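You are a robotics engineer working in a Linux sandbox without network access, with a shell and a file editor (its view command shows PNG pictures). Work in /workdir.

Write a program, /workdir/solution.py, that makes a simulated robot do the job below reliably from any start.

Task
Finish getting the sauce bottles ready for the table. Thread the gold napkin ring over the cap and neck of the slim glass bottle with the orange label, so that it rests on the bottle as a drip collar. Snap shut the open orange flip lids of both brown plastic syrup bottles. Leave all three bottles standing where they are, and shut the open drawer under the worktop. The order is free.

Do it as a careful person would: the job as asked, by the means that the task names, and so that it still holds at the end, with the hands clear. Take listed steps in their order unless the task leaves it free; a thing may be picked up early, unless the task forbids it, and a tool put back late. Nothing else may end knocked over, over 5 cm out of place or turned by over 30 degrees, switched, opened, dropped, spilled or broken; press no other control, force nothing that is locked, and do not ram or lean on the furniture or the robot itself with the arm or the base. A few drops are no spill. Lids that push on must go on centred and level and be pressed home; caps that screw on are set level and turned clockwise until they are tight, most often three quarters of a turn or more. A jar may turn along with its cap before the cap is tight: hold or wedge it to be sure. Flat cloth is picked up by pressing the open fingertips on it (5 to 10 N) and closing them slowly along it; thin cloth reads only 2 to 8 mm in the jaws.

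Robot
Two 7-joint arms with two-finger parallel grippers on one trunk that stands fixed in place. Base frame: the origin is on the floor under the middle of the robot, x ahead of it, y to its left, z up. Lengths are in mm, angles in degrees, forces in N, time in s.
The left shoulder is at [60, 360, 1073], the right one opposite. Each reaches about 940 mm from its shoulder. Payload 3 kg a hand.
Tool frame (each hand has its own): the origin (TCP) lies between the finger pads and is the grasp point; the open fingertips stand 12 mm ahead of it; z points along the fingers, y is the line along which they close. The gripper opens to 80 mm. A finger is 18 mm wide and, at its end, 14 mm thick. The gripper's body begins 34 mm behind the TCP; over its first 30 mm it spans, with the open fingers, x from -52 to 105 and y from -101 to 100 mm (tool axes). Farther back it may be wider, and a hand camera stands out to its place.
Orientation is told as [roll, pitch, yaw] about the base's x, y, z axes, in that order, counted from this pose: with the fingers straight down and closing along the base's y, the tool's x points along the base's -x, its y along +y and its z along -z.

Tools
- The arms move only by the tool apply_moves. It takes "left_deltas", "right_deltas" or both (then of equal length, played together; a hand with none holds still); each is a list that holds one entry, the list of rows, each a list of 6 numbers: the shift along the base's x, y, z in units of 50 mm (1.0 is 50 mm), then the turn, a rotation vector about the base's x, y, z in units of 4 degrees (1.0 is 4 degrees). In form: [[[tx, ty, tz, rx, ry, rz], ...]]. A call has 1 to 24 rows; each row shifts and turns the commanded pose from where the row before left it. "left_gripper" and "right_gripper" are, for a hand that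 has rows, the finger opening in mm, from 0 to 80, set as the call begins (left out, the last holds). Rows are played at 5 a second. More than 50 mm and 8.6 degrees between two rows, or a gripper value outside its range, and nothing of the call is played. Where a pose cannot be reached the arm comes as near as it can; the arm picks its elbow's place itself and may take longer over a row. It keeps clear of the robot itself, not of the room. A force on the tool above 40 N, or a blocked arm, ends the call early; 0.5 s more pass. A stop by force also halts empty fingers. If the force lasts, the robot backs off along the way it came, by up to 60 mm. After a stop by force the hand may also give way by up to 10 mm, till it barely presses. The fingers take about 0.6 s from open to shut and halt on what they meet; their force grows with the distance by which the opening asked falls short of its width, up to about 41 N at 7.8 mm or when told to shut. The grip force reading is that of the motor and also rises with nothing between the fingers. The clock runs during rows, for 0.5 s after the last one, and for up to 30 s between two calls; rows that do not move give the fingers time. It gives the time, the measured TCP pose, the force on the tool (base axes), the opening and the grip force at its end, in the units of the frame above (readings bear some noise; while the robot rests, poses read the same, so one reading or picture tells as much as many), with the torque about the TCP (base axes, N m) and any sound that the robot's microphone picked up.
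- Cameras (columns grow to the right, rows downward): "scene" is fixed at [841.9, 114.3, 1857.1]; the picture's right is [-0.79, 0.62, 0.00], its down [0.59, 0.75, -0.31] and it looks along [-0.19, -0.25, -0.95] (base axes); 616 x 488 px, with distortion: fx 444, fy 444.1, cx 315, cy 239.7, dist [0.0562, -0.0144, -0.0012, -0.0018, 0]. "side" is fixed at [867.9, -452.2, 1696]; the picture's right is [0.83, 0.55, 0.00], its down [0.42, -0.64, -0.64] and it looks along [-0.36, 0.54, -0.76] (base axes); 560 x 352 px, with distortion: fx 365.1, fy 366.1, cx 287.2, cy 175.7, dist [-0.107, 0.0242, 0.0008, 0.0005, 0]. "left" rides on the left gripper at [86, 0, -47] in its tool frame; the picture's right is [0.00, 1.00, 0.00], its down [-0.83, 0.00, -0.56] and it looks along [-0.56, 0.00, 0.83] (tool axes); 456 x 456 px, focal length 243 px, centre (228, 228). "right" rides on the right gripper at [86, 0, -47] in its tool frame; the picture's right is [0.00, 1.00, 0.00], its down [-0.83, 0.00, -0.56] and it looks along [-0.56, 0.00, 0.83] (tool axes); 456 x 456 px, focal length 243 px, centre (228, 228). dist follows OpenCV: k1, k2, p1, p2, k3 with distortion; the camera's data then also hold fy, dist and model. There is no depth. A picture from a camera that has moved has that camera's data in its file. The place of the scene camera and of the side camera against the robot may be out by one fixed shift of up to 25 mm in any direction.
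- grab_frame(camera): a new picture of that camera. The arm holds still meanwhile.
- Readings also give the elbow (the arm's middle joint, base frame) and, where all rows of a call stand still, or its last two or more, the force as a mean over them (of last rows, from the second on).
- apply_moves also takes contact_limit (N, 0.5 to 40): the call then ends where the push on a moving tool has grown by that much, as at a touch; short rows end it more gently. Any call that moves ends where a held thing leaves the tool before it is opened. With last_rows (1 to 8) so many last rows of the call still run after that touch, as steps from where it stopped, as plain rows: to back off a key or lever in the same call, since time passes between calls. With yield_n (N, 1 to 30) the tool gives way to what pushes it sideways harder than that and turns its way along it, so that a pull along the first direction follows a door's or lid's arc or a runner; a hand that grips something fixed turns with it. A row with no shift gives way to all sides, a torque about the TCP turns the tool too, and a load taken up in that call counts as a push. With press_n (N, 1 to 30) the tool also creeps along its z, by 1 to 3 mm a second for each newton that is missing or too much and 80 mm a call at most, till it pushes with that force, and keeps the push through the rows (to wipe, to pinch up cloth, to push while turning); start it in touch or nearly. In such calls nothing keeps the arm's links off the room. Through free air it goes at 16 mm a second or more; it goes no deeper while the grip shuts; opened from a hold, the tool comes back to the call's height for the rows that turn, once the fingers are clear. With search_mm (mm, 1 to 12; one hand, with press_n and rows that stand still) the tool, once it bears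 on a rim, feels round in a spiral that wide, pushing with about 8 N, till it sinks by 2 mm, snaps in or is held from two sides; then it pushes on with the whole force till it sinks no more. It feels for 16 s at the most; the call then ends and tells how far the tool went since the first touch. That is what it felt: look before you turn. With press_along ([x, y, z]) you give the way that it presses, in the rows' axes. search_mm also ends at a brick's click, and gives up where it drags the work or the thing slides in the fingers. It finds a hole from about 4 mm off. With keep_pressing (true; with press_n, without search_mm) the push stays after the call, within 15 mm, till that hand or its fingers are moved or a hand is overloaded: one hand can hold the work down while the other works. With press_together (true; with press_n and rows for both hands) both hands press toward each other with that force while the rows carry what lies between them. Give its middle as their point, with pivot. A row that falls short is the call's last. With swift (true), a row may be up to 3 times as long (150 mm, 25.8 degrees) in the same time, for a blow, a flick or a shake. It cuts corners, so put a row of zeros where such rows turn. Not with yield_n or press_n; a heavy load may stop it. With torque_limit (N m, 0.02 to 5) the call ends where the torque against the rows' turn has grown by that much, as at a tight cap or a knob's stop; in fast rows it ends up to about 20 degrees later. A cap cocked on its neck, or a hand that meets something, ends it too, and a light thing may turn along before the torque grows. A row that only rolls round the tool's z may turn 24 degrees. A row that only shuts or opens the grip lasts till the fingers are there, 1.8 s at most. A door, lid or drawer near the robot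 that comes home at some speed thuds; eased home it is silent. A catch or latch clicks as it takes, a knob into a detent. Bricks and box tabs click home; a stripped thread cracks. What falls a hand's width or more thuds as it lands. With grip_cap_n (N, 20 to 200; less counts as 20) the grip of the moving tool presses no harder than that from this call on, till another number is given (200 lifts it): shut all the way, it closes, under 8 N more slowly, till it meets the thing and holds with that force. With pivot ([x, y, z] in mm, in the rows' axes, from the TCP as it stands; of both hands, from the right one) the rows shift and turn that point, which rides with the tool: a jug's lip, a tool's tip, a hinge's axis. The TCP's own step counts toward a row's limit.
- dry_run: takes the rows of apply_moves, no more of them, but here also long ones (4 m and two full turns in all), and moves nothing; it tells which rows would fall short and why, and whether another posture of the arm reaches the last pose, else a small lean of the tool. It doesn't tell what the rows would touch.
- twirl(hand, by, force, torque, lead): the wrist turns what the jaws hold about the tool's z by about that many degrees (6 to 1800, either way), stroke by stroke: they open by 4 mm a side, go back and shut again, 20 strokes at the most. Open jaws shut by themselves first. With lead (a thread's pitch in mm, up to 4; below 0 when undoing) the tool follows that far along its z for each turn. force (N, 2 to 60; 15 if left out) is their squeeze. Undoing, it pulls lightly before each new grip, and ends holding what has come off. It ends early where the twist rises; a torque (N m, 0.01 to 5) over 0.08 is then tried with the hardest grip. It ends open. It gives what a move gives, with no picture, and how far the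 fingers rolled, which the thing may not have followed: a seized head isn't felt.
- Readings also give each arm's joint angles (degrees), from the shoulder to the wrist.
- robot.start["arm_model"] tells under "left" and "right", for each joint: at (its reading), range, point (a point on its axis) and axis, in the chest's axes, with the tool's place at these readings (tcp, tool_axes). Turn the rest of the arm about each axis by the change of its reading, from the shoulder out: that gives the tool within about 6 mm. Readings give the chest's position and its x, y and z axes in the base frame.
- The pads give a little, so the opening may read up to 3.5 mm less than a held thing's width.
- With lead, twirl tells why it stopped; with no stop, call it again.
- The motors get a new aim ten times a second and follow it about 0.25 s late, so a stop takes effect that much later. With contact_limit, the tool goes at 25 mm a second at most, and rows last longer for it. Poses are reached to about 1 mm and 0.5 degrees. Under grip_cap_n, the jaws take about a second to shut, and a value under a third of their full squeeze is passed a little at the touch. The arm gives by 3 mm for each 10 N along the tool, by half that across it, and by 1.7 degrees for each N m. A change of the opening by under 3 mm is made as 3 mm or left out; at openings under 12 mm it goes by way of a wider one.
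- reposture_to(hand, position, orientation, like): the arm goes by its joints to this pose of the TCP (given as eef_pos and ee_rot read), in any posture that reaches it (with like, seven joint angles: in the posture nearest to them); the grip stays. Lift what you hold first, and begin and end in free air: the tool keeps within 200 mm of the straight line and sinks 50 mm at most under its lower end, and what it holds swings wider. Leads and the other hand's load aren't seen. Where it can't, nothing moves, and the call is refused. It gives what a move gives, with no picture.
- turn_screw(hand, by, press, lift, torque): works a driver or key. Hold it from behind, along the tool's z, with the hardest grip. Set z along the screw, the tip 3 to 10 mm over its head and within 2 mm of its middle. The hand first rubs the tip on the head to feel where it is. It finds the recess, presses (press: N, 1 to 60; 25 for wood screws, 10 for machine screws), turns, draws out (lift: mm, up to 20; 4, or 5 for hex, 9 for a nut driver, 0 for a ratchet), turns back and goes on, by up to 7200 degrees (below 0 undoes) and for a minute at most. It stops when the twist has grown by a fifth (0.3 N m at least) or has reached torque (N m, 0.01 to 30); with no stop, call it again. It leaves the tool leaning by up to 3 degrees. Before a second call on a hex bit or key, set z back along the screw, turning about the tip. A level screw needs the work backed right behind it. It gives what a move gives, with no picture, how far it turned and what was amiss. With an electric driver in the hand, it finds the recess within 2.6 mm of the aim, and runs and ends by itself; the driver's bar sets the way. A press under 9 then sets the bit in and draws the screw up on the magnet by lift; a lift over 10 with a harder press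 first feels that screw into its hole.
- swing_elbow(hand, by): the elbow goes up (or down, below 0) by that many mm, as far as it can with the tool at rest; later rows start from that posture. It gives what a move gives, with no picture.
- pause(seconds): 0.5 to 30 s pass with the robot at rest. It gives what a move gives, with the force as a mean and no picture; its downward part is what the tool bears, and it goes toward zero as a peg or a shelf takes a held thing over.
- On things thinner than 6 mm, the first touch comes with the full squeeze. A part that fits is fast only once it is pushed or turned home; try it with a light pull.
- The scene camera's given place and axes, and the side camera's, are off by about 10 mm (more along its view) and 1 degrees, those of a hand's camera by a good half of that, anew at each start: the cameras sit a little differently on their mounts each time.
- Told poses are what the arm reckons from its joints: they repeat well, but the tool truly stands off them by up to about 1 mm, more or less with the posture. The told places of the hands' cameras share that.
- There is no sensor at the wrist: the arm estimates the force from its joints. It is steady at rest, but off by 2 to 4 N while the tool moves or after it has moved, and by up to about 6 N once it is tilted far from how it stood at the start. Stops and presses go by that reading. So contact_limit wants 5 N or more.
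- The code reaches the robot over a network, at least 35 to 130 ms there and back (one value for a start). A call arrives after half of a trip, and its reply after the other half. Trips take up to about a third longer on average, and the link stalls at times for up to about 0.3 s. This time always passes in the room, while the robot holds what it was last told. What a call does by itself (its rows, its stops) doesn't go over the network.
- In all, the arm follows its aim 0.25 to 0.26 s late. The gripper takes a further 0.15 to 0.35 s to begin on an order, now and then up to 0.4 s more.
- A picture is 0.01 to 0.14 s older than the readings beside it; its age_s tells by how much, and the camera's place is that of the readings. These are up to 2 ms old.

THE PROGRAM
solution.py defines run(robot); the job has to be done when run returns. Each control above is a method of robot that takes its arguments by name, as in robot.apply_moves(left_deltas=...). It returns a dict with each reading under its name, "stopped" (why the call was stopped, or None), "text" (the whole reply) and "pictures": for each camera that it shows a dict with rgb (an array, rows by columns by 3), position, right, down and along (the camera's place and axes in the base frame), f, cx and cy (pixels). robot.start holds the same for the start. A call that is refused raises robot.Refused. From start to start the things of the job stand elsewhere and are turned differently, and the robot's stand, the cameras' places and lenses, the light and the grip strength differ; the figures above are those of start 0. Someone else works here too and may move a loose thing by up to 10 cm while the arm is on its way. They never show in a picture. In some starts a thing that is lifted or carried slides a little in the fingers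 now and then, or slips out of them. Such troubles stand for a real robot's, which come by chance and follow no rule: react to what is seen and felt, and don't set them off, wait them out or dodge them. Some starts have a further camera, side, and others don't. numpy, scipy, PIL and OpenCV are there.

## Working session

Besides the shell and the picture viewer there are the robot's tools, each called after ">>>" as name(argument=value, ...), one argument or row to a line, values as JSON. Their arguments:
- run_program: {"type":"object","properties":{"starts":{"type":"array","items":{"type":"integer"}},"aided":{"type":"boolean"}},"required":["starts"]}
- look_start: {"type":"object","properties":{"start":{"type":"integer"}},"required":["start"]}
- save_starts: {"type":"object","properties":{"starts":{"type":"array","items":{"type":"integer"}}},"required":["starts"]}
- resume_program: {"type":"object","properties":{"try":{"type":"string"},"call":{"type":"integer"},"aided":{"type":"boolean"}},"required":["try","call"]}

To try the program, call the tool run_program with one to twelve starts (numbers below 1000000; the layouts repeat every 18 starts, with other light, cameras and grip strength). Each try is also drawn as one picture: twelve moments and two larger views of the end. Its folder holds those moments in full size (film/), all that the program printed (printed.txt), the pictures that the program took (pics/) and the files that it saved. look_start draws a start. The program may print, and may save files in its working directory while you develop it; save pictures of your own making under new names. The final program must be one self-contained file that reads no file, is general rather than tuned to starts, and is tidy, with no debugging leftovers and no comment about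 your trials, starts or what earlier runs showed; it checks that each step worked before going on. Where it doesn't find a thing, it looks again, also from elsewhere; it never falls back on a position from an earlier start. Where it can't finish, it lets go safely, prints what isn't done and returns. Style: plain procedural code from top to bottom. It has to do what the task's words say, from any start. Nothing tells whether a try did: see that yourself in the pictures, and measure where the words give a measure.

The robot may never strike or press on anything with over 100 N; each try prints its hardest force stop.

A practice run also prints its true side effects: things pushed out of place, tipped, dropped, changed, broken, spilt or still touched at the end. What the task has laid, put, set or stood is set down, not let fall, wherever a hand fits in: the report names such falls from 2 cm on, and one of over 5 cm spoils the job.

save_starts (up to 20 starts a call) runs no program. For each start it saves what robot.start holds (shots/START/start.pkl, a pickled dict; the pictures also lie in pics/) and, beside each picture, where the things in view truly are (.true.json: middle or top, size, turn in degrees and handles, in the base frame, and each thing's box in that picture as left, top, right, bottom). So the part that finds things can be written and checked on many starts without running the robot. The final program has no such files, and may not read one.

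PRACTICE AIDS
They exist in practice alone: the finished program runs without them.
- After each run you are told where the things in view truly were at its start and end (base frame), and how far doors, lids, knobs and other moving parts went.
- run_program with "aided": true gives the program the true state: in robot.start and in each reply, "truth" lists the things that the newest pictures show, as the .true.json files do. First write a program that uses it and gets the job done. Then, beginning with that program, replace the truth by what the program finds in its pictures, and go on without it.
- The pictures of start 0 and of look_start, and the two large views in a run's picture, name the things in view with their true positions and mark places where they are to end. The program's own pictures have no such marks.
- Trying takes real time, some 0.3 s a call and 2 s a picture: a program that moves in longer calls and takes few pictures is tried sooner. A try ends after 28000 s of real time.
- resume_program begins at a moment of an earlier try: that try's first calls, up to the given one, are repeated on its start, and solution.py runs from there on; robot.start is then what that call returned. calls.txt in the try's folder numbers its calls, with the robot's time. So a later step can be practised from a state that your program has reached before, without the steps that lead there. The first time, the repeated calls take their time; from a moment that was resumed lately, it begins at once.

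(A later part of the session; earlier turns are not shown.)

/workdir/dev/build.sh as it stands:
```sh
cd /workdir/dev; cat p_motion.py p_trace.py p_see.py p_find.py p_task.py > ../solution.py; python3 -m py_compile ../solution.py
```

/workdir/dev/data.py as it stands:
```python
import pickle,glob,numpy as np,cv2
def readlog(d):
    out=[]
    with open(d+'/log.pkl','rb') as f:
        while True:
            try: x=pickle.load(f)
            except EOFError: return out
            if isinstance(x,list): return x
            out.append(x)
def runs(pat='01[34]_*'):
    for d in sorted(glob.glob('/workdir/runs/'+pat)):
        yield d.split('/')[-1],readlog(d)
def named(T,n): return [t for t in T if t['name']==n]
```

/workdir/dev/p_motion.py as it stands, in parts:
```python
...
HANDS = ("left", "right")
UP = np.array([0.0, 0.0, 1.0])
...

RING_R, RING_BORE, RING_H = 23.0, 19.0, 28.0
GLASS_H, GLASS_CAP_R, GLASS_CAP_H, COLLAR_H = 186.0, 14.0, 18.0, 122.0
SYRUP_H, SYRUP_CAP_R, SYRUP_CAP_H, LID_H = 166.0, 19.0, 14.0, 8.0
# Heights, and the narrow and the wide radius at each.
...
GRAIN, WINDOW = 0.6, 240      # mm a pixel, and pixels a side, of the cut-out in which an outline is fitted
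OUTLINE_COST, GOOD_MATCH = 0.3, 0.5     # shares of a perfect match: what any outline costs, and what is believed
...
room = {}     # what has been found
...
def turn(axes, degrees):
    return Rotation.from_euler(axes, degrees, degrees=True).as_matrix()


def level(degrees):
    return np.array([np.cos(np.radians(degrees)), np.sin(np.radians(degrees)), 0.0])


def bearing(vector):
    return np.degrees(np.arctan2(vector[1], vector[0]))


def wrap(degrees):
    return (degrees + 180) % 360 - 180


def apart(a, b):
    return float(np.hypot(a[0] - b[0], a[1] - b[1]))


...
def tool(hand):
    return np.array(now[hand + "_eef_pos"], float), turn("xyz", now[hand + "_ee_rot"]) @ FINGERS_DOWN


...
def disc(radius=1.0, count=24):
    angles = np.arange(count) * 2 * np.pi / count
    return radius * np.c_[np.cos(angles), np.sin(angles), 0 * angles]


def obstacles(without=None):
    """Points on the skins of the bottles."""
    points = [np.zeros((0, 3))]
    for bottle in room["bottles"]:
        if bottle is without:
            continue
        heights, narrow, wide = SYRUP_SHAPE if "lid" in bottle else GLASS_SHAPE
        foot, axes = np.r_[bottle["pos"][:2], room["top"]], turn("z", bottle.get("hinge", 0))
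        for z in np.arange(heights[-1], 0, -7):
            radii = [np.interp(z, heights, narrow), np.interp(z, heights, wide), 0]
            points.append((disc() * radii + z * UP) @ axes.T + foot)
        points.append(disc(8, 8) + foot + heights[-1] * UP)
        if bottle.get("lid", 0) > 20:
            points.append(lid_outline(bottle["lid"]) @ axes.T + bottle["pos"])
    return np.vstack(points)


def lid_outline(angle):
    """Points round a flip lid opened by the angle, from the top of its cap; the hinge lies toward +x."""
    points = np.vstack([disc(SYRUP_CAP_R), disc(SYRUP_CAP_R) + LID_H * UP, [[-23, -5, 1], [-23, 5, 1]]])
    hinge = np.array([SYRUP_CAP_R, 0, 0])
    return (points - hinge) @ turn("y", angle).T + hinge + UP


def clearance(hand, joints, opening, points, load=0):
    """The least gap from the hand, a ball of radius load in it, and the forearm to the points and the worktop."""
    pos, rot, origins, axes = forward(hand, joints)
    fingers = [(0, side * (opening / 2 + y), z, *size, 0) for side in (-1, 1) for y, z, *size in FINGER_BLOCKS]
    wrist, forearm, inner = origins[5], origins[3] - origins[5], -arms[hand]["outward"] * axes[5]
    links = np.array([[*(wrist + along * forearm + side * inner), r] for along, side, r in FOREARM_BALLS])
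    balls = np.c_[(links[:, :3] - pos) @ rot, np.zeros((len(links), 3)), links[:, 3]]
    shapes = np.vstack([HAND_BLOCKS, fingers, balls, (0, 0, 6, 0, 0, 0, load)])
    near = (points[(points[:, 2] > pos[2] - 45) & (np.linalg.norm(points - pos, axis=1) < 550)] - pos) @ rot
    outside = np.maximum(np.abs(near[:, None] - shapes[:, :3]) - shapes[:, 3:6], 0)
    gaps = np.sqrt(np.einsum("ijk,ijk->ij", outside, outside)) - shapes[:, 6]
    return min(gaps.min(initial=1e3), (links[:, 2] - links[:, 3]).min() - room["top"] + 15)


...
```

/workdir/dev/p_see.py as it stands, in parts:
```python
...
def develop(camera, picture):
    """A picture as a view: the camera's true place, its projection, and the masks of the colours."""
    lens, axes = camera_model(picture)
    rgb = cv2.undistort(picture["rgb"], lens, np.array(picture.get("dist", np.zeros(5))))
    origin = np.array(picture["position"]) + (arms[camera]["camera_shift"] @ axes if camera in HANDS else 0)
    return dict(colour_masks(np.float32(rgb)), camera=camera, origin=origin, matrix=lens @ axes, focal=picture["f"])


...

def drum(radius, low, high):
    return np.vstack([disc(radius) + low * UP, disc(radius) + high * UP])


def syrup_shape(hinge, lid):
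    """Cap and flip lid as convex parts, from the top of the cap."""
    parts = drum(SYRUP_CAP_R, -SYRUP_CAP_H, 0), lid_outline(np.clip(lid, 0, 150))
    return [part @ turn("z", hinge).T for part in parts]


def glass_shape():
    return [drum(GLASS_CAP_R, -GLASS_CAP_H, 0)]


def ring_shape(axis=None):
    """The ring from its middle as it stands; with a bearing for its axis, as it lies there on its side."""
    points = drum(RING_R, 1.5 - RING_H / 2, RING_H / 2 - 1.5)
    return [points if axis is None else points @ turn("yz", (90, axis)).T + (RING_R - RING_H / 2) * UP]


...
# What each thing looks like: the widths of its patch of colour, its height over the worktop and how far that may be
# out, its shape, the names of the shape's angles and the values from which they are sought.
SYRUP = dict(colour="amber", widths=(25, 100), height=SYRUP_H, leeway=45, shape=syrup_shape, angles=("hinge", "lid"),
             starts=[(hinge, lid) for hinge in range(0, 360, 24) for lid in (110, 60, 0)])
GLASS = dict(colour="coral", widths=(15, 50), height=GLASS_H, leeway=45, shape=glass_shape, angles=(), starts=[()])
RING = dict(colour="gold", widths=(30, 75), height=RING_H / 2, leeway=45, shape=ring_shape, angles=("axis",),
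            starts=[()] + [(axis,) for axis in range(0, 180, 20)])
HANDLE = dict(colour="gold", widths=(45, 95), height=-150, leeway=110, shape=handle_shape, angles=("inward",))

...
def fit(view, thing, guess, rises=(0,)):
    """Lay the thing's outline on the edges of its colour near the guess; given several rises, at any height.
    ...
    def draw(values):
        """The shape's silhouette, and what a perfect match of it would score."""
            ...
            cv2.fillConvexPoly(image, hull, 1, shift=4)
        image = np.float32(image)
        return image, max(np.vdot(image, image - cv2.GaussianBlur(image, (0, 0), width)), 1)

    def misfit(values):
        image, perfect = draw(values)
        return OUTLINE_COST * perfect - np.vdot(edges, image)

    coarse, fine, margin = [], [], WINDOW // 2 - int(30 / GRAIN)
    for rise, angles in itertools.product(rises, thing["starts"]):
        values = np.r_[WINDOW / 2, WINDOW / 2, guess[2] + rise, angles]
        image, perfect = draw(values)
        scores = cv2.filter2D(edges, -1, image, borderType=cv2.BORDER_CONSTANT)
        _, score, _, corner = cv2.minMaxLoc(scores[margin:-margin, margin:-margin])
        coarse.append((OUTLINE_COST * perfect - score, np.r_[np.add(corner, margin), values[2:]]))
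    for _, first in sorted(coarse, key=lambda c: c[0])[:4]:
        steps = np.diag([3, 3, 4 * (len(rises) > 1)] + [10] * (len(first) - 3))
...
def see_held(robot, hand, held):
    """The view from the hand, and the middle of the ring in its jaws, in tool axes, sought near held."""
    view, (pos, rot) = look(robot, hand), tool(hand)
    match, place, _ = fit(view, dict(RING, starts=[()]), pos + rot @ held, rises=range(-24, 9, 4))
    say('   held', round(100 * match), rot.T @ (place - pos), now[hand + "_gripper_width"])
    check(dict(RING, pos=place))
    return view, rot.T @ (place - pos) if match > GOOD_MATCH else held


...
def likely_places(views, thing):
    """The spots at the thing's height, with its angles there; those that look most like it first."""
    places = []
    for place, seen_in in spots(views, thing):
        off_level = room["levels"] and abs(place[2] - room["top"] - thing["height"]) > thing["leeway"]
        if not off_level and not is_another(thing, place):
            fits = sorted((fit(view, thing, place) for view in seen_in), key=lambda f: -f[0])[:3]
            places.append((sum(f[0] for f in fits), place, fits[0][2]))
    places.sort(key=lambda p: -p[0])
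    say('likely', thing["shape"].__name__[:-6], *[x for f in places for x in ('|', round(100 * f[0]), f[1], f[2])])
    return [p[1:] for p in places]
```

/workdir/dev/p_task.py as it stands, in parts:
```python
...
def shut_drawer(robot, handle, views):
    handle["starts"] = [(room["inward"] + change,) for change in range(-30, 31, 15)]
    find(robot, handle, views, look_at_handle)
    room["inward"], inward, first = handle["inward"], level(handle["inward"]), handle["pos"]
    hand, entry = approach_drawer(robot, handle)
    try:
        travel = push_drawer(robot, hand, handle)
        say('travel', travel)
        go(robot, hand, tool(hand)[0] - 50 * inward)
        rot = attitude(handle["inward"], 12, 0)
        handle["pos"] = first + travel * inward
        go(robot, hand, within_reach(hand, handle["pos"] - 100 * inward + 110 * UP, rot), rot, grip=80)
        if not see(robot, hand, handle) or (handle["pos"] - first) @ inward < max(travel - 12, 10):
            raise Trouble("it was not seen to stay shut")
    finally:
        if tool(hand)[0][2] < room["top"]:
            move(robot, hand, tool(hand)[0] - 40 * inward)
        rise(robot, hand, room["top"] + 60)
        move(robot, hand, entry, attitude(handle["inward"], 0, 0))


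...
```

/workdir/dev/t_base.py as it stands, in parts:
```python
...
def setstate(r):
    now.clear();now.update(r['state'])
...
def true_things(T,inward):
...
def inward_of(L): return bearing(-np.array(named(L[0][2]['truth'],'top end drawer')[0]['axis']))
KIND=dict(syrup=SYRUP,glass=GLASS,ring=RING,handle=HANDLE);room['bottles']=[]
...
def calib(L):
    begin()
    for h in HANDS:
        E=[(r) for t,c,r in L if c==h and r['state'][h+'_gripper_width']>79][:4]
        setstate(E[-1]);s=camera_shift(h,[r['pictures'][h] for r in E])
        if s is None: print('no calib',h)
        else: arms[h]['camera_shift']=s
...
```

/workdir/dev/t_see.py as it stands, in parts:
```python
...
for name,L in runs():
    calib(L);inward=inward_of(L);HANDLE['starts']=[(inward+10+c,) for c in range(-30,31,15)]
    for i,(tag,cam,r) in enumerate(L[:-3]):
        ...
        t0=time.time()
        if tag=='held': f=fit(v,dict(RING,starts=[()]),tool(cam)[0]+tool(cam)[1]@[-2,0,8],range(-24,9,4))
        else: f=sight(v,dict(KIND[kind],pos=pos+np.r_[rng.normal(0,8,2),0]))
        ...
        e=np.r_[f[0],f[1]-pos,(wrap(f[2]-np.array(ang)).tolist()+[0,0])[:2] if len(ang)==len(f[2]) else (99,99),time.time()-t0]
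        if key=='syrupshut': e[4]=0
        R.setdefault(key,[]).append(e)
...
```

View /tmp/v.png

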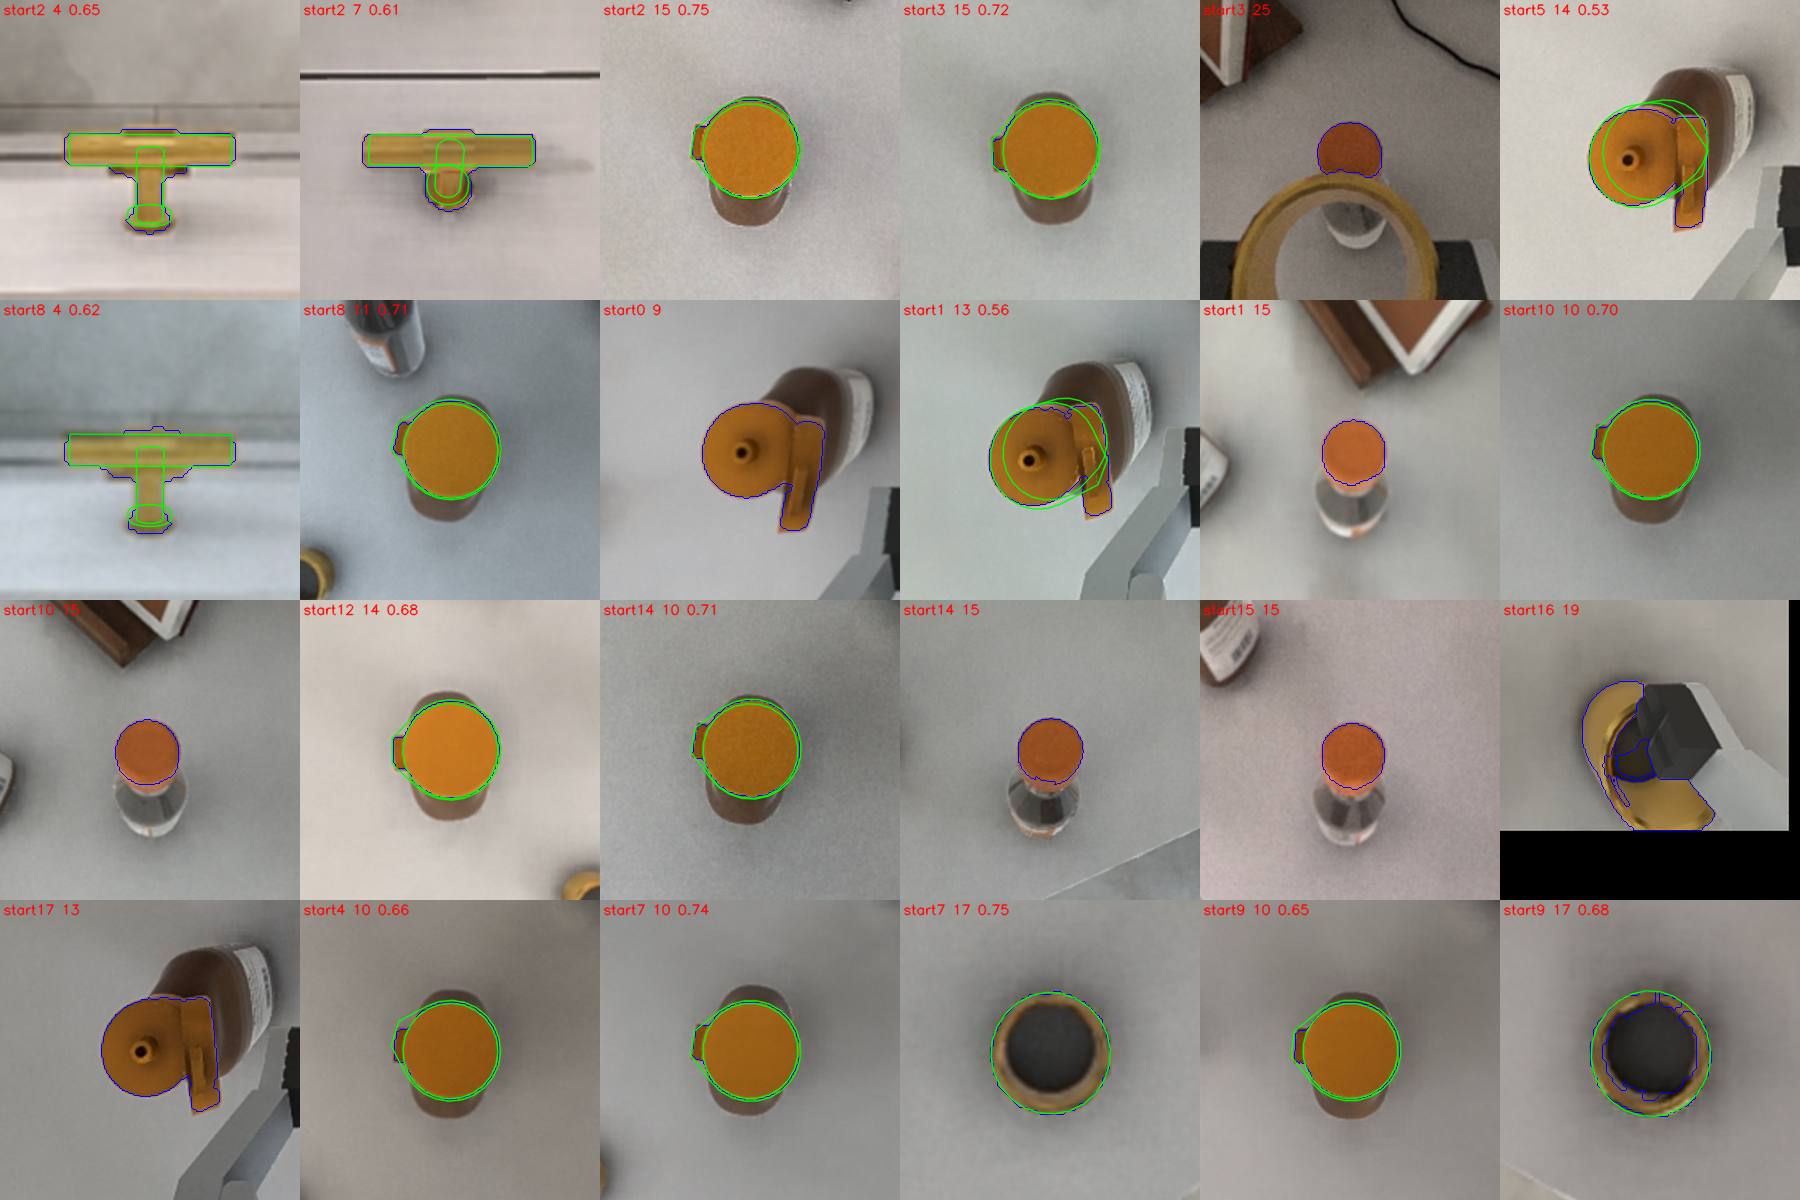

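```bash
cd /workdir/dev; cat > t_dim.py <<'E'
exec(open('t_base.py').read())
D={}
for name,L in runs():
    calib(L);inward=inward_of(L)
    for i,(tag,cam,r) in enumerate(L[:-3]):
        if cam not in HANDS or tag not in('syrup','glass','handle') or (tag!='glass' and i%2): continue
        setstate(r);v=develop(cam,r['pictures'][cam])
        T=[t for t in true_things(r['truth'],inward) if t[0]==tag]
        if not T: continue
        kind,pos,ang=min(T,key=lambda t:apart(t[1],tool(cam)[0]))
        if apart(pos,tool(cam)[0])<170: D.setdefault(kind,[]).append((v,pos,ang))
np.set_printoptions(precision=2)
def ev(kind,shape,label):
    E=[]
    for v,pos,ang in D[kind]:
        th=dict(KIND[kind],shape=shape,starts=[ang])
        f=fit(v,th,pos);g=fit(v,th,pos,(0,0));fw=level(bearing(np.cross(UP,v['matrix'][0]-v['matrix'][2]*228)))
        E.append(np.r_[f[0],g[0],g[1][2]-pos[2],apart(f[1],pos),(f[1]-pos)@fw,(wrap(f[2]-np.array(ang)).tolist()+[0,0])[1]])
    E=np.array(E);print(kind,label,'match,free,dz,err,fw,lid',E.mean(0),'min',E[:,0].min().round(2),'dz sd',E[:,2].std().round(1))
for r,h in((13,3),(12.5,3),(13,7),(12.5,7),(13,12)): ev('glass',lambda:[drum(r,-h,0)],(r,h))
def syr(r,tab,ch):
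    def shape(hinge,lid):
        hp=np.array([19,0,0]);t=turn('y',np.clip(lid,0,150))
        parts=[drum(r,0,8)]+([np.array([[x,y,z] for x in(-22.5,-15) for y in(-6,6) for z in tab])] if tab else [])
        parts=[drum(r,-ch,0)]+[(p-hp)@t.T+hp+UP for p in parts]
        return [p@turn('z',hinge).T for p in parts]
    return shape
for a in((18.3,(3,6),14),(18.3,None,14),(17.8,(3,6),14),(18.3,(3,6),9),(18.3,(0,3),14)): ev('syrup',syr(*a),a)
E
python3 t_dim.py
```

```text
glass (13, 3) match,free,dz,err,fw,lid [ 0.84  0.86 -1.38  1.1  -0.11  0.  ] min 0.66 dz sd 1.7
glass (12.5, 3) match,free,dz,err,fw,lid [ 0.83  0.86  4.23  1.1  -0.06  0.  ] min 0.68 dz sd 2.0
glass (13, 7) match,free,dz,err,fw,lid [ 0.83  0.86 -2.03  1.1   0.03  0.  ] min 0.64 dz sd 1.5
glass (12.5, 7) match,free,dz,err,fw,lid [0.84 0.86 3.45 1.09 0.04 0.  ] min 0.67 dz sd 1.7
glass (13, 12) match,free,dz,err,fw,lid [ 0.82  0.85 -3.11  1.15  0.12  0.  ] min 0.61 dz sd 2.1
syrup (18.3, (3, 6), 14) match,free,dz,err,fw,lid [ 0.76  0.77 -0.23  1.16  0.19 -1.45] min 0.67 dz sd 2.1
syrup (18.3, None, 14) match,free,dz,err,fw,lid [ 0.75  0.75  0.03  1.2   0.19 -0.74] min 0.67 dz sd 1.9
syrup (17.8, (3, 6), 14) match,free,dz,err,fw,lid [0.73 0.75 3.34 1.33 0.13 1.44] min 0.61 dz sd 2.5
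syrup (18.3, (3, 6), 9) match,free,dz,err,fw,lid [ 0.76  0.77  0.23  1.15  0.18 -1.46] min 0.69 dz sd 1.9
syrup (18.3, (0, 3), 14) match,free,dz,err,fw,lid [ 0.77  0.77 -0.27  1.17  0.2  -0.89] min 0.67 dz sd 1.9
```

```bash
cd /workdir/dev; python3 - <<'E'
m=open('p_motion.py').read()
a=m.index('def lid_outline');b=m.index('def clearance')
m=m[:a]+m[b:]
m=m.replace('''def obstacles(without''','''def drum(radius, low, high):
    return np.vstack([disc(radius) + low * UP, disc(radius) + high * UP])


def lid_parts(angle):
    """A flip lid and its tab, opened by the angle, from the top of its cap; the hinge lies toward +x."""
    hinge = np.array([SYRUP_CAP_R, 0, 0])
    parts = drum(SYRUP_CAP_R, 0, LID_H), drum(6, 0, 3) - (17, 0, 0)
    return [(points - hinge) @ turn("y", angle).T + hinge + UP for points in parts]


def obstacles(without''')
m=m.replace('points.append(lid_outline(bottle["lid"]) @','points.append(np.vstack(lid_parts(bottle["lid"])) @')
m=m.replace('GLASS_H, GLASS_CAP_R, GLASS_CAP_H, COLLAR_H = 186.0, 14.0, 18.0, 122.0','GLASS_H, GLASS_CAP_R, COLLAR_H = 186.0, 14.0, 122.0').replace('166.0, 19.0, 14.0, 8.0','166.0, 18.5, 14.0, 8.0').replace('RING_R, RING_BORE, RING_H = 23.0, 19.0, 28.0','RING_R, RING_H = 23.0, 28.0')
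open('p_motion.py','w').write(m)
s=open('p_see.py').read()
a=s.index('def drum(');b=s.index('def ring_shape')
s=s[:a]+'''def syrup_shape(hinge, lid):
    """Cap and flip lid as convex parts, from the top of the cap."""
    parts = [drum(SYRUP_CAP_R, -SYRUP_CAP_H, 0)] + lid_parts(np.clip(lid, 0, 150))
    return [part @ turn("z", hinge).T for part in parts]


def glass_shape():
    """The top of the cap; its side looks too pale from above."""
    return [drum(GLASS_CAP_R - 1.2, -5, 0)]


'''+s[b:]
s=s.replace('starts=[(hinge, lid) for hinge in range(0, 360, 24) for lid in (110, 60, 0)])','starts=[[(hinge, lid) for hinge in range(0, 360, 20)] for lid in (110, 60, 0)])')
s=s.replace('angles=(), starts=[()])','angles=(), starts=[[()]])').replace('starts=[()] + [(axis,) for axis in range(0, 180, 20)])','starts=[[()], [(axis,) for axis in range(0, 180, 20)]])')
s=s.replace('HANDLE = dict(','UPRIGHT_RING = dict(RING, starts=[[()]])\nHANDLE = dict(').replace('dict(RING, starts=[()])','UPRIGHT_RING')
s=s.replace("the names of the shape's angles and the values from which","the names of the shape's angles and groups of values from which")
a=s.index('    coarse, fine, margin');b=s.index('    image, perfect = draw(values)\n    return np.vdot')
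s=s[:a]+'''    def slide(rise, angles):
        """The best place for the silhouette as it is, and its misfit there."""
        image, perfect = draw(np.r_[WINDOW / 2, WINDOW / 2, guess[2] + rise, angles])
        scores, margin = cv2.filter2D(edges, -1, image, borderType=cv2.BORDER_CONSTANT), WINDOW // 2 - int(30 / GRAIN)
        _, score, _, corner = cv2.minMaxLoc(scores[margin:-margin, margin:-margin])
        return OUTLINE_COST * perfect - score, np.r_[np.add(corner, margin), guess[2] + rise, angles]

    def refine(first):
        steps = np.diag([3, 3, 4 * (len(rises) > 1)] + [10] * (len(first) - 3))
        steps = steps[steps.any(1)]
        simplex = np.vstack([np.zeros(len(steps)), np.eye(len(steps))])
        result = minimize(lambda amounts: misfit(first + amounts @ steps), simplex[0], method="Nelder-Mead",
                          options=dict(initial_simplex=simplex, xatol=0.03, fatol=1))
        return first + result.x @ steps

    known = [thing[name] for name in thing["angles"] if thing.get(name) is not None]
    fits = []
    for group in thing["starts"] + [[known]] * bool(known):
        slid = sorted((slide(rise, angles) for rise in rises for angles in group), key=lambda s: s[0])
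        fits += [refine(first) for _, first in slid[:2]]
    values = min(fits, key=misfit)
'''+s[b:]
s=s.replace('''            fits = sorted((fit(view, thing, place) for view in seen_in), key=lambda f: -f[0])[:3]
''','''            sharpest = sorted(seen_in, key=lambda view: np.linalg.norm(place - view["origin"]) / view["focal"])[:5]
            fits = sorted((fit(view, thing, place) for view in sharpest), key=lambda f: -f[0])[:3]
''')
open('p_see.py','w').write(s)
t=open('p_task.py').read()
t=t.replace('dict(RING, starts=[()])','UPRIGHT_RING').replace('handle["starts"] = [(room["inward"] + change,) for change in range(-30, 31, 15)]','handle["starts"] = [[(room["inward"] + change,) for change in range(-30, 31, 15)]]')
open('p_task.py','w').write(t)
t=open('t_see.py').read()
t=t.replace("=[(inward+10+c,) for c in range(-30,31,15)]","=[[(inward+10+c,) for c in range(-30,31,15)]]").replace("dict(RING,starts=[()])","UPRIGHT_RING").replace("if key=='syrupshut': e[4]=0","if key=='syrupshut': e[4]=0;e[5]=max(e[5],0)")
open('t_see.py','w').write(t)
E
python3 t_see.py | tail -30; sh build.sh
```

```text
013_start2 4 handle [ 0.7 -4.8  1.6  0.  -0.6  0.   0.3]
013_start2 7 handle [ 0.6 -4.5 -0.1  0.  -2.1  0.   0.2]
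013_start8 4 handle [0.6 0.4 3.9 0.  0.  0.  0.2]
miss 014_start16 19 ring
014_start7 17 ring [ 0.8  4.3 -0.7  0.   0.   0.   0.2]
014_start9 17 ring [ 0.7 -1.3 -4.1  0.   0.   0.   0.1]
handle 61 min match 0.55 mean [ 0.59 -0.29  0.05  0.   -0.1   0.    0.13] sd [0.02 1.65 1.35 0.   0.73 0.   0.05]
syrup 108 min match 0.67 mean [ 0.77  0.27  0.04  0.    0.1  -0.29  0.94] sd [0.03 0.9  0.94 0.   0.8  1.23 0.3 ]
syrupshut 36 min match 0.79 mean [0.81 0.22 0.06 0.   0.   0.19 0.68] sd [0.01 0.77 0.86 0.   0.   0.7  0.2 ]
ring 79 min match 0.61 mean [ 0.8   0.04 -0.36  0.    0.    0.    0.14] sd [0.05 0.93 1.17 0.   0.   0.   0.05]
held 84 min match 0.66 mean [ 0.83 -0.19 -0.11  0.65  0.    0.    0.09] sd [0.06 0.7  0.93 1.07 0.   0.   0.01]
glass 39 min match 0.66 mean [ 0.85  0.   -0.44  0.    0.    0.    0.02] sd [0.04 0.76 0.79 0.   0.   0.   0.01]
areas 253.58690660611023 297.6582182622897
```

```bash
cd /workdir/dev; python3 - <<'E'
s=open('t_dim.py').read()
s=s[:s.index('for r,h in((13,3)')].replace("starts=[ang]","starts=[[ang]]").replace("tag not in('syrup','glass','handle')","tag!='handle'")+'''
def hs(r,L,sl,st,ro,d):
    def shape(inward):
        return [p@turn('xz',(90,inward)).T for p in [drum(r,-L,L)]+([drum(sl,-10,10)] if sl else [])]+[p@turn('yz',(90,inward)).T for p in(drum(st,0,d),drum(ro,d-3,d))]
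    return shape
for a in((6,32,0,5.5,9,28),(6,32,7,5.5,9,28),(5.6,32,7,5.5,9,28),(5.6,31.5,7,5.5,9,30),(5.6,32,7,5,9.5,30),(5.3,32,6.7,5,9,30)): ev('handle',hs(*a),a)
'''
open('t_dim2.py','w').write(s)
E
python3 t_dim2.py
```

```text
handle (6, 32, 0, 5.5, 9, 28) match,free,dz,err,fw,lid [ 0.59  0.67 15.32  2.03  0.31  0.  ] min 0.56 dz sd 6.9
handle (6, 32, 7, 5.5, 9, 28) match,free,dz,err,fw,lid [ 0.63  0.7  14.71  2.04  0.34  0.  ] min 0.59 dz sd 6.3
handle (5.6, 32, 7, 5.5, 9, 28) match,free,dz,err,fw,lid [ 0.61  0.7  16.61  2.01  0.28  0.  ] min 0.56 dz sd 7.0
handle (5.6, 31.5, 7, 5.5, 9, 30) match,free,dz,err,fw,lid [ 0.62  0.72 14.82  2.04  0.38  0.  ] min 0.58 dz sd 4.8
handle (5.6, 32, 7, 5, 9.5, 30) match,free,dz,err,fw,lid [ 0.64  0.71 12.3   2.05  0.29  0.  ] min 0.6 dz sd 3.6
handle (5.3, 32, 6.7, 5, 9, 30) match,free,dz,err,fw,lid [ 0.59  0.68 13.58  2.06  0.38  0.  ] min 0.53 dz sd 5.2
```

>>> run_program(
  starts=[0,11,16],
  aided=true,
)

```text
start 0: the program ran to its end; ended at 224 s after 121 calls; force stops 0; side effects: none; picture: runs/016_start0/film.png
truly, at the start (base frame, mm): napkin ring middle [751.0, 254.0, 924.0], turned 160.0 degrees; tangy sauce bottle middle [708.0, 27.0, 1001.0], turned 57.0 degrees; top end drawer middle [703.0, -258.0, 796.0], slid to 140.0 (shut 0.0, open 420.0); maple flavour bottle flip lid middle [820.0, 156.0, 1094.0], turned to 110.0 degrees (shut 0.0, open 150.0); second maple flavour bottle flip lid middle [830.0, -224.0, 1094.0], turned to 110.0 degrees (shut 0.0, open 150.0); lid middle [708.0, 27.0, 1087.0], turned 57.0 degrees; maple flavour bottle middle [820.0, 185.0, 993.0], turned 180.0 degrees
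truly, at the end (base frame, mm): napkin ring middle [708.0, 27.0, 1032.0], turned 130.0 degrees; tangy sauce bottle middle [708.0, 27.0, 1002.0], turned 57.0 degrees; top end drawer middle [843.0, -258.0, 796.0], slid to 0.0 (shut 0.0, open 420.0); maple flavour bottle flip lid middle [820.0, 185.0, 1081.0], turned to 0.0 degrees (shut 0.0, open 150.0); second maple flavour bottle flip lid middle [830.0, -195.0, 1081.0], turned to -0.0 degrees (shut 0.0, open 150.0)
truly, parts that move: top end drawer slides from 0 (shut) to 420 (open) mm: 140 at the start, -0 to 140 on the way, 0 at the end; maple flavour bottle flip lid turns from 0 (shut) to 150 (open) degrees: 110 at the start, 0 to 110 on the way, 0 at the end; second maple flavour bottle flip lid turns from 0 (shut) to 150 (open) degrees: 110 at the start, -0 to 110 on the way, -0 at the end; hob plus key slides from 0 (shut) to 2 (open) mm: -0 at the start, -0 to -0 on the way, -0 at the end; hob minus key slides from 0 (shut) to 2 (open) mm: -0 at the start, -0 to -0 on the way, -0 at the end; blender speed dial turns from 0 (shut) to 120 (open) degrees: 0 at the start, 0 to 0 on the way, 0 at the end; second end drawer slides from 0 (shut) to 420 (open) mm: 0 at the start, 0 to 0 on the way, 0 at the end; third end drawer slides from 0 (shut) to 420 (open) mm: 0 at the start, 0 to 0 on the way, 0 at the end

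start 11: the program ran to its end; ended at 185 s after 113 calls; force stops 0; side effects: none; picture: runs/016_start11/film.png
truly, at the start (base frame, mm): napkin ring middle [384.0, 670.0, 924.0], turned -134.0 degrees; tangy sauce bottle middle [511.0, 639.0, 1001.0], turned 31.0 degrees; top end drawer middle [680.0, 315.0, 796.0], slid to 140.0 (shut 0.0, open 420.0); maple flavour bottle flip lid middle [469.0, 690.0, 1094.0], turned to 110.0 degrees (shut 0.0, open 150.0); second maple flavour bottle flip lid middle [745.0, 429.0, 1094.0], turned to 110.0 degrees (shut 0.0, open 150.0); lid middle [511.0, 639.0, 1087.0], turned 31.0 degrees; maple flavour bottle middle [449.0, 711.0, 993.0], turned -135.0 degrees; maple flavour bottle middle [725.0, 449.0, 993.0], turned -135.0 degrees
truly, at the end (base frame, mm): napkin ring middle [511.0, 639.0, 1032.0], turned -145.0 degrees; tangy sauce bottle middle [511.0, 639.0, 1002.0], turned 31.0 degrees; top end drawer middle [779.0, 414.0, 796.0], slid to 0.0 (shut 0.0, open 420.0); maple flavour bottle flip lid middle [449.0, 711.0, 1081.0], turned to 0.0 degrees (shut 0.0, open 150.0); second maple flavour bottle flip lid middle [725.0, 449.0, 1081.0], turned to -0.0 degrees (shut 0.0, open 150.0); lid middle [511.0, 639.0, 1088.0], turned 31.0 degrees
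truly, parts that move: top end drawer slides from 0 (shut) to 420 (open) mm: 140 at the start, -0 to 140 on the way, 0 at the end; maple flavour bottle flip lid turns from 0 (shut) to 150 (open) degrees: 110 at the start, 0 to 110 on the way, 0 at the end; second maple flavour bottle flip lid turns from 0 (shut) to 150 (open) degrees: 110 at the start, -0 to 110 on the way, -0 at the end; blender speed dial turns from 0 (shut) to 120 (open) degrees: 0 at the start, 0 to 0 on the way, 0 at the end; hob plus key slides from 0 (shut) to 2 (open) mm: -0 at the start, -0 to -0 on the way, -0 at the end; hob minus key slides from 0 (shut) to 2 (open) mm: -0 at the start, -0 to -0 on the way, -0 at the end; second end drawer slides from 0 (shut) to 420 (open) mm: 0 at the start, 0 to 0 on the way, 0 at the end; third end drawer slides from 0 (shut) to 420 (open) mm: 0 at the start, 0 to 0 on the way, 0 at the end

start 16: the program ran to its end; ended at 246 s after 126 calls; force stops 0; side effects: none; picture: runs/016_start16/film.png
truly, at the start (base frame, mm): napkin ring middle [729.0, 120.0, 924.0], turned 37.0 degrees; tangy sauce bottle middle [871.0, -27.0, 1001.0], turned 83.0 degrees; top end drawer middle [703.0, -258.0, 796.0], slid to 140.0 (shut 0.0, open 420.0); maple flavour bottle flip lid middle [820.0, 156.0, 1094.0], turned to 110.0 degrees (shut 0.0, open 150.0); second maple flavour bottle flip lid middle [830.0, -224.0, 1094.0], turned to 110.0 degrees (shut 0.0, open 150.0); maple flavour bottle middle [830.0, -195.0, 993.0], turned 180.0 degrees; lid middle [871.0, -27.0, 1087.0], turned 83.0 degrees; maple flavour bottle middle [820.0, 185.0, 993.0], turned 180.0 degrees; blender lid middle [1065.0, -370.0, 1339.0], turned -90.0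 degrees; blender speed dial middle [953.0, -370.0, 985.0], turned to 0.0 degrees (shut 0.0, open 120.0)
truly, at the end (base frame, mm): napkin ring middle [871.0, -28.0, 1032.0], turned 20.0 degrees; tangy sauce bottle middle [871.0, -27.0, 1001.0], turned 83.0 degrees; top end drawer middle [843.0, -258.0, 796.0], slid to 0.0 (shut 0.0, open 420.0); maple flavour bottle flip lid middle [820.0, 185.0, 1081.0], turned to -0.0 degrees (shut 0.0, open 150.0); second maple flavour bottle flip lid middle [830.0, -195.0, 1081.0], turned to -0.0 degrees (shut 0.0, open 150.0)
truly, parts that move: top end drawer slides from 0 (shut) to 420 (open) mm: 140 at the start, -0 to 140 on the way, 0 at the end; maple flavour bottle flip lid turns from 0 (shut) to 150 (open) degrees: 110 at the start, -0 to 110 on the way, -0 at the end; second maple flavour bottle flip lid turns from 0 (shut) to 150 (open) degrees: 110 at the start, 0 to 110 on the way, -0 at the end; blender speed dial turns from 0 (shut) to 120 (open) degrees: 0 at the start, 0 to 0 on the way, 0 at the end; hob plus key slides from 0 (shut) to 2 (open) mm: -0 at the start, -0 to -0 on the way, -0 at the end; hob minus key slides from 0 (shut) to 2 (open) mm: -0 at the start, -0 to -0 on the way, -0 at the end; second end drawer slides from 0 (shut) to 420 (open) mm: 0 at the start, 0 to 0 on the way, 0 at the end; third end drawer slides from 0 (shut) to 420 (open) mm: 0 at the start, 0 to 0 on the way, 0 at the end
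```

```bash
cd /workdir; grep -v "^  *pic" runs/016_start0/trace.txt | sed -n '/likely ring/,$p' | cut -c1-200; for s in 11 16; do echo == $s; grep -v "^   [lr] \|^  *pic\|calib" runs/016_start$s/trace.txt | cut -c1-170 | grep -v "sight" ; done
```

```text
likely ring | 230 [751.2, 253.7, 920.6] []
   ERR napkin ring [0.2, -0.3, -3.4] 0
   r 171.3 [784.8, -201.6, 1235.3] err 0.8 q [12, 13, 1, 93, -5, 34, -172] sw 1 F [-0.3, -1.1, -0.5] w 0.0   
   r 176.1 [366.1, -265.9, 1402.8] err 0.4 q [16, -31, 0, 98, 0, 113, 0] sw -2 F [1.3, 0.3, 0.8] w 0.0 swing  
   l 181.1 [569.5, 256.6, 1292.9] err 0.4 q [15, -29, -3, 133, -3, 31, -178] sw 10 F [-2.9, 1.2, 1.0] w 0.0 swing  
   l 182.8 [699.6, 211.3, 1199.7] err 1.2 q [14, -2, -1, 116, -7, 26, -170] sw 0 F [-0.1, 0.8, 0.4] w 0.0   
   l 184.1 [714.5, 310.3, 1201.9] err 1.2 q [10, -2, -6, 117, 7, 25, -190] sw 1 F [-0.8, -0.7, 0.7] w 0.0   
   sight ring | 75 [751.3, 252.5, 923.7] []
   sight ring | 75 [751.4, 251.1, 924.5] []
   ERR napkin ring [0.2, -2.1, 4.9] 0
pick plan left -8.9 45 34.3 [8.9, 29.2, -0.0, 121.4, -0.0, -15.6, -179.9] th -27.2 45 1 81.2
   l 187.1 [747.2, 253.1, 1166.4] err 0.9 q [13, 6, -4, 115, 1, 14, -180] sw -2 F [-2.3, -0.2, 0.3] w 0.0   
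   l 189.1 [746.9, 251.1, 1170.7] err 1.4 q [13, 6, -4, 115, 1, 14, -180] sw -2 F [-1.0, 1.3, 1.4] w 61.6 {'left_gripper': 62}  
   sight ring | 76 [750.7, 251.8, 923.8] []
   ERR napkin ring [-0.3, -2.2, -0.2] 0
   l 191.0 [746.5, 252.7, 1039.7] err 1.1 q [10, 16, -1, 122, 2, -3, -182] sw -1 F [-2.4, 0.2, 1.4] w 61.6 {'left_gripper': 62}  
   sight ring | 81 [750.9, 252.4, 923.8] []
   ERR napkin ring [-0.1, -1.6, -0.2] 0
   l 192.4 [747.4, 253.2, 971.4] err 0.8 q [8, 24, 1, 122, 0, -11, -180] sw 2 F [-2.9, 0.0, 1.2] w 61.6 {'left_gripper': 62}  
   sight ring | 82 [750.5, 252.6, 923.8] []
   ERR napkin ring [-0.5, -1.4, -0.2] 0
   l 195.0 [746.4, 253.2, 930.2] err 0.6 q [9, 29, 0, 122, -1, -16, -180] sw -1 F [-1.3, 0.9, 2.6] w 61.6 {'contact_limit': 8}  
   sight ring | 77 [750.7, 252.7, 923.8] []
   ERR napkin ring [-0.3, -1.3, -0.2] 0
grip 44.2 41.1
way [950, 950, 950, 950, 950, 950, 950, 950, 950, 950, 950, 1025, 1025, 1130, 1130, 1145, 1145, 1145]
   l 204.0 [663.1, 50.2, 1139.5] err 0.9 q [28, 5, -1, 121, -1, 9, -179] sw 0 F [-1.6, 0.4, 1.0] w 42.0   
   held 86 [2.3, 0.9, 9.2] 42.0
   ERR napkin ring [-0.0, -0.3, 1.6] 0
   sight glass | 86 [707.6, 26.0, 1095.8] []
   ERR tangy sauce bottle [-0.4, -1.0, -0.2] 0
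   l 205.8 [700.8, 30.6, 1135.9] err 0.8 q [28, 12, -1, 112, 0, 11, -179] sw -1 F [-3.1, 0.3, 0.6] w 42.0   
   held 87 [2.4, 1.2, 9.4] 42.0
   ERR napkin ring [-0.3, -1.2, 2.0] 0
   l 207.1 [700.4, 30.4, 1128.2] err 0.6 q [27, 12, 0, 112, 0, 10, -181] sw 0 F [-1.5, -0.2, 0.8] w 42.0   
   l 212.3 [700.5, 31.0, 1038.5] err 0.8 q [28, 20, 0, 116, 3, -1, -183] sw 0 F [-1.7, -0.1, 1.1] w 42.0 {'contact_limit': 7}  
   l 215.6 [700.3, 30.8, 1125.6] err 0.4 q [28, 13, 0, 112, 1, 10, -181] sw 0 F [-1.1, 1.3, -0.5] w 62.0   
   l 216.6 [700.8, 31.1, 1166.2] err 0.7 q [27, 10, 0, 110, 0, 15, -180] sw 0 F [-0.3, 0.5, -0.6] w 62.0   
   l 217.5 [663.1, 48.5, 1165.2] err 0.7 q [27, 3, 0, 119, -1, 13, -178] sw 0 F [-1.0, -0.4, 1.0] w 62.0   
collar 46 [0.2, -0.6, 0.0]
   l 218.7 [663.1, 49.1, 1235.9] err 0.6 q [27, 0, 1, 112, -1, 23, -179] sw 0 F [-1.8, 0.9, -0.3] w 62.0   
   l 223.6 [374.0, 295.8, 1403.1] err 0.7 q [10, -31, 1, 98, 0, 113, -1] sw -5 F [1.1, 0.2, -0.3] w 62.0 swing  
== 11
likely syrup | 221 [727.6, 439.8, 1079.3] [315.3, 107.0] | 217 [453.6, 700.5, 1077.0] [317.4, 107.4]
   ERR flip lid [3.0, -9.7, 3.3] [0.3, -3.0]
   ERR flip lid [1.5, 1.2, 1.0] [0.8, -1.5]
top 911.0 [911.0]
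likely syrup | 217 [453.6, 700.5, 1077.0] [317.4, 107.4]
   ERR flip lid [5.1, -10.0, 1.0] [2.4, -2.6]
   ERR flip lid [0.6, 1.6, 1.4] [0.6, 0.2]
top 911.2 [911.0, 911.4]
likely glass | 215 [511.7, 638.6, 1082.2] []
   ERR tangy sauce bottle [0.7, -0.4, -13.8] 0
   ERR tangy sauce bottle [0.8, 1.0, 1.7] 0
top 911.4 [911.0, 911.4, 911.7]
likely handle | 189 [524.4, 156.5, 816.0] [43.9] | 186 [121.0, 758.9, 807.8] [7.7] | 169 [172.9, 709.3, 806.3] [4.5]
   ERR top end drawer [4.4, 0.5, 4.0] -1.1
   ERR top end drawer [-0.5, -0.9, 0.6] -0.5
travel 133.6
   ERR top end drawer [1.6, -1.0, 0.6] 0.9
lid plan left 31.8 40 158.1 [4.0, 6.4, -12.3, 118.3, -38.3, 22.6, -124.6]
   ERR flip lid [1.4, 1.3, 1.4] [0.6, 0.7]
   ERR flip lid [0.6, -0.9, 1.4] [1.5, -1.3]
pressed 15 True [-2.3, 0.8, 13.4] [717.1, 451.7, 1101.0] None
   ERR flip lid [0.9, 2.2, 1.4] [1.5, -3.0]
lid plan left 66.1 40 7.7 [-38.2, -16.7, -5.3, 143.7, -47.2, 21.5, -118.0]
   ERR flip lid [0.4, 1.8, 1.4] [0.9, 1.3]
   ERR flip lid [0.7, -0.2, 1.4] [0.3, -1.5]
pressed 15 True [-1.5, 2.1, 12.9] [445.8, 716.8, 1100.8] None
   ERR flip lid [0.3, 1.4, 1.4] [0.3, -4.4]
likely ring | 229 [382.9, 669.0, 921.6] []
   ERR napkin ring [-1.1, -1.0, -2.4] 0
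   ERR napkin ring [1.3, 1.5, 2.2] 0
pick plan left 71.7 45 14.0 [-84.6, -8.4, 39.8, 152.2, -113.8, 15.8, -42.2] th 59.8 45 1 27.5
   ERR napkin ring [1.4, 1.2, 1.4] 0
   ERR napkin ring [1.2, 0.1, 1.4] 0
   ERR napkin ring [0.4, -0.4, 1.4] 0
   ERR napkin ring [0.1, -0.5, 1.4] 0
grip 42.8 26.9
way [952, 1057, 1057, 1072, 1072, 1072, 1072, 1072, 1132, 1132, 1147, 1147, 1147]
   held 85 [-3.2, 0.9, 8.1] 42.8
   ERR napkin ring [-0.1, 0.0, 0.6] 1
   ERR tangy sauce bottle [0.3, 0.3, 1.4] 0
   held 81 [-2.7, 0.7, 7.7] 42.7
   ERR napkin ring [-0.2, 0.3, 0.7] 1
collar 47 [-0.3, 1.4, 0.0]
== 16
likely syrup | 218 [821.7, 169.9, 1079.7] [272.3, 116.6] | 215 [832.0, -198.5, 1066.2] [271.1, 107.5]
   ERR flip lid [1.7, -15.1, 3.7] [2.3, 6.6]
   ERR flip lid [-0.6, 1.8, -0.7] [-0.3, -0.1]
top 909.3 [909.3]
likely syrup | 215 [832.0, -198.5, 1066.2] [271.1, 107.5]
   ERR flip lid [2.0, -3.5, -9.8] [1.1, -2.5]
   ERR flip lid [-0.5, 2.1, -0.6] [0.7, 0.3]
top 909.4 [909.3, 909.4]
likely glass | 211 [871.4, -28.6, 1082.3] []
   ERR tangy sauce bottle [0.4, -1.6, -13.7] 0
   ERR tangy sauce bottle [-0.4, 1.4, -1.9] 0
top 909.3 [909.3, 909.4, 908.1]
likely handle | 214 [482.8, -260.9, 807.3] [0.9] | 142 [631.0, 381.2, 800.4] [-24.1] | 116 [629.5, 453.4, 806.4] [-37.2]
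   ERR top end drawer [4.8, -2.9, -4.7] 0.9
   ERR top end drawer [-0.0, 1.2, -0.1] -1.1
travel 132.9
   ERR top end drawer [0.4, 1.0, -0.1] -1.9
lid plan left -8.9 40 95.5 [13.5, 23.9, -1.5, 97.1, -5.3, 19.2, -172.1]
   ERR flip lid [-0.7, 1.2, -0.7] [-0.5, 0.8]
   ERR flip lid [-0.2, 1.6, -0.7] [-0.6, -0.1]
pressed 15 True [0.9, 0.3, 9.8] [816.8, 194.7, 1099.5] None
   ERR flip lid [-0.9, 1.0, -0.7] [-0.6, -4.7]
lid plan right 8.2 40 86.0 [15.4, 26.4, -3.1, 93.1, -5.0, 20.7, -171.1]
   ERR flip lid [-0.0, 1.4, -0.7] [0.2, 1.5]
   ERR flip lid [-0.9, 1.2, -0.7] [-0.9, -0.1]
pressed 24 True [4.7, 3.0, 22.3] [830.2, -186.7, 1099.6] None
   ERR flip lid [-0.4, 0.8, -0.7] [-0.9, -4.5]
likely ring | 221 [729.1, 119.5, 923.1] []
   ERR napkin ring [0.1, -0.5, -0.9] 0
   ERR napkin ring [-0.4, 2.3, 2.2] 0
pick plan right 35.8 45 49.6 [35.8, 46.2, 0.0, 89.7, -0.0, -0.8, -180.0] th 18.4 45 1 28.9
   ERR napkin ring [-1.0, 1.6, -0.7] 0
   ERR napkin ring [-0.7, 0.7, -0.7] 0
   ERR napkin ring [-1.2, -0.2, -0.7] 0
   ERR napkin ring [-1.1, -0.8, -0.7] 0
grip 45.3 29.6
way [950, 950, 950, 950, 950, 950, 950, 950, 950, 950, 1055, 1055, 1145, 1145, 1145]
   held 69 [-1.4, -0.7, 6.2] 45.3
   ERR napkin ring [-0.9, 0.5, 0.0] 0
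   ERR tangy sauce bottle [-0.5, 0.6, -0.7] 0
   held 68 [-1.3, -0.9, 6.3] 45.3
   ERR napkin ring [-1.2, 0.2, 0.3] 0
collar 46 [0.3, 0.4, 0.0]
```

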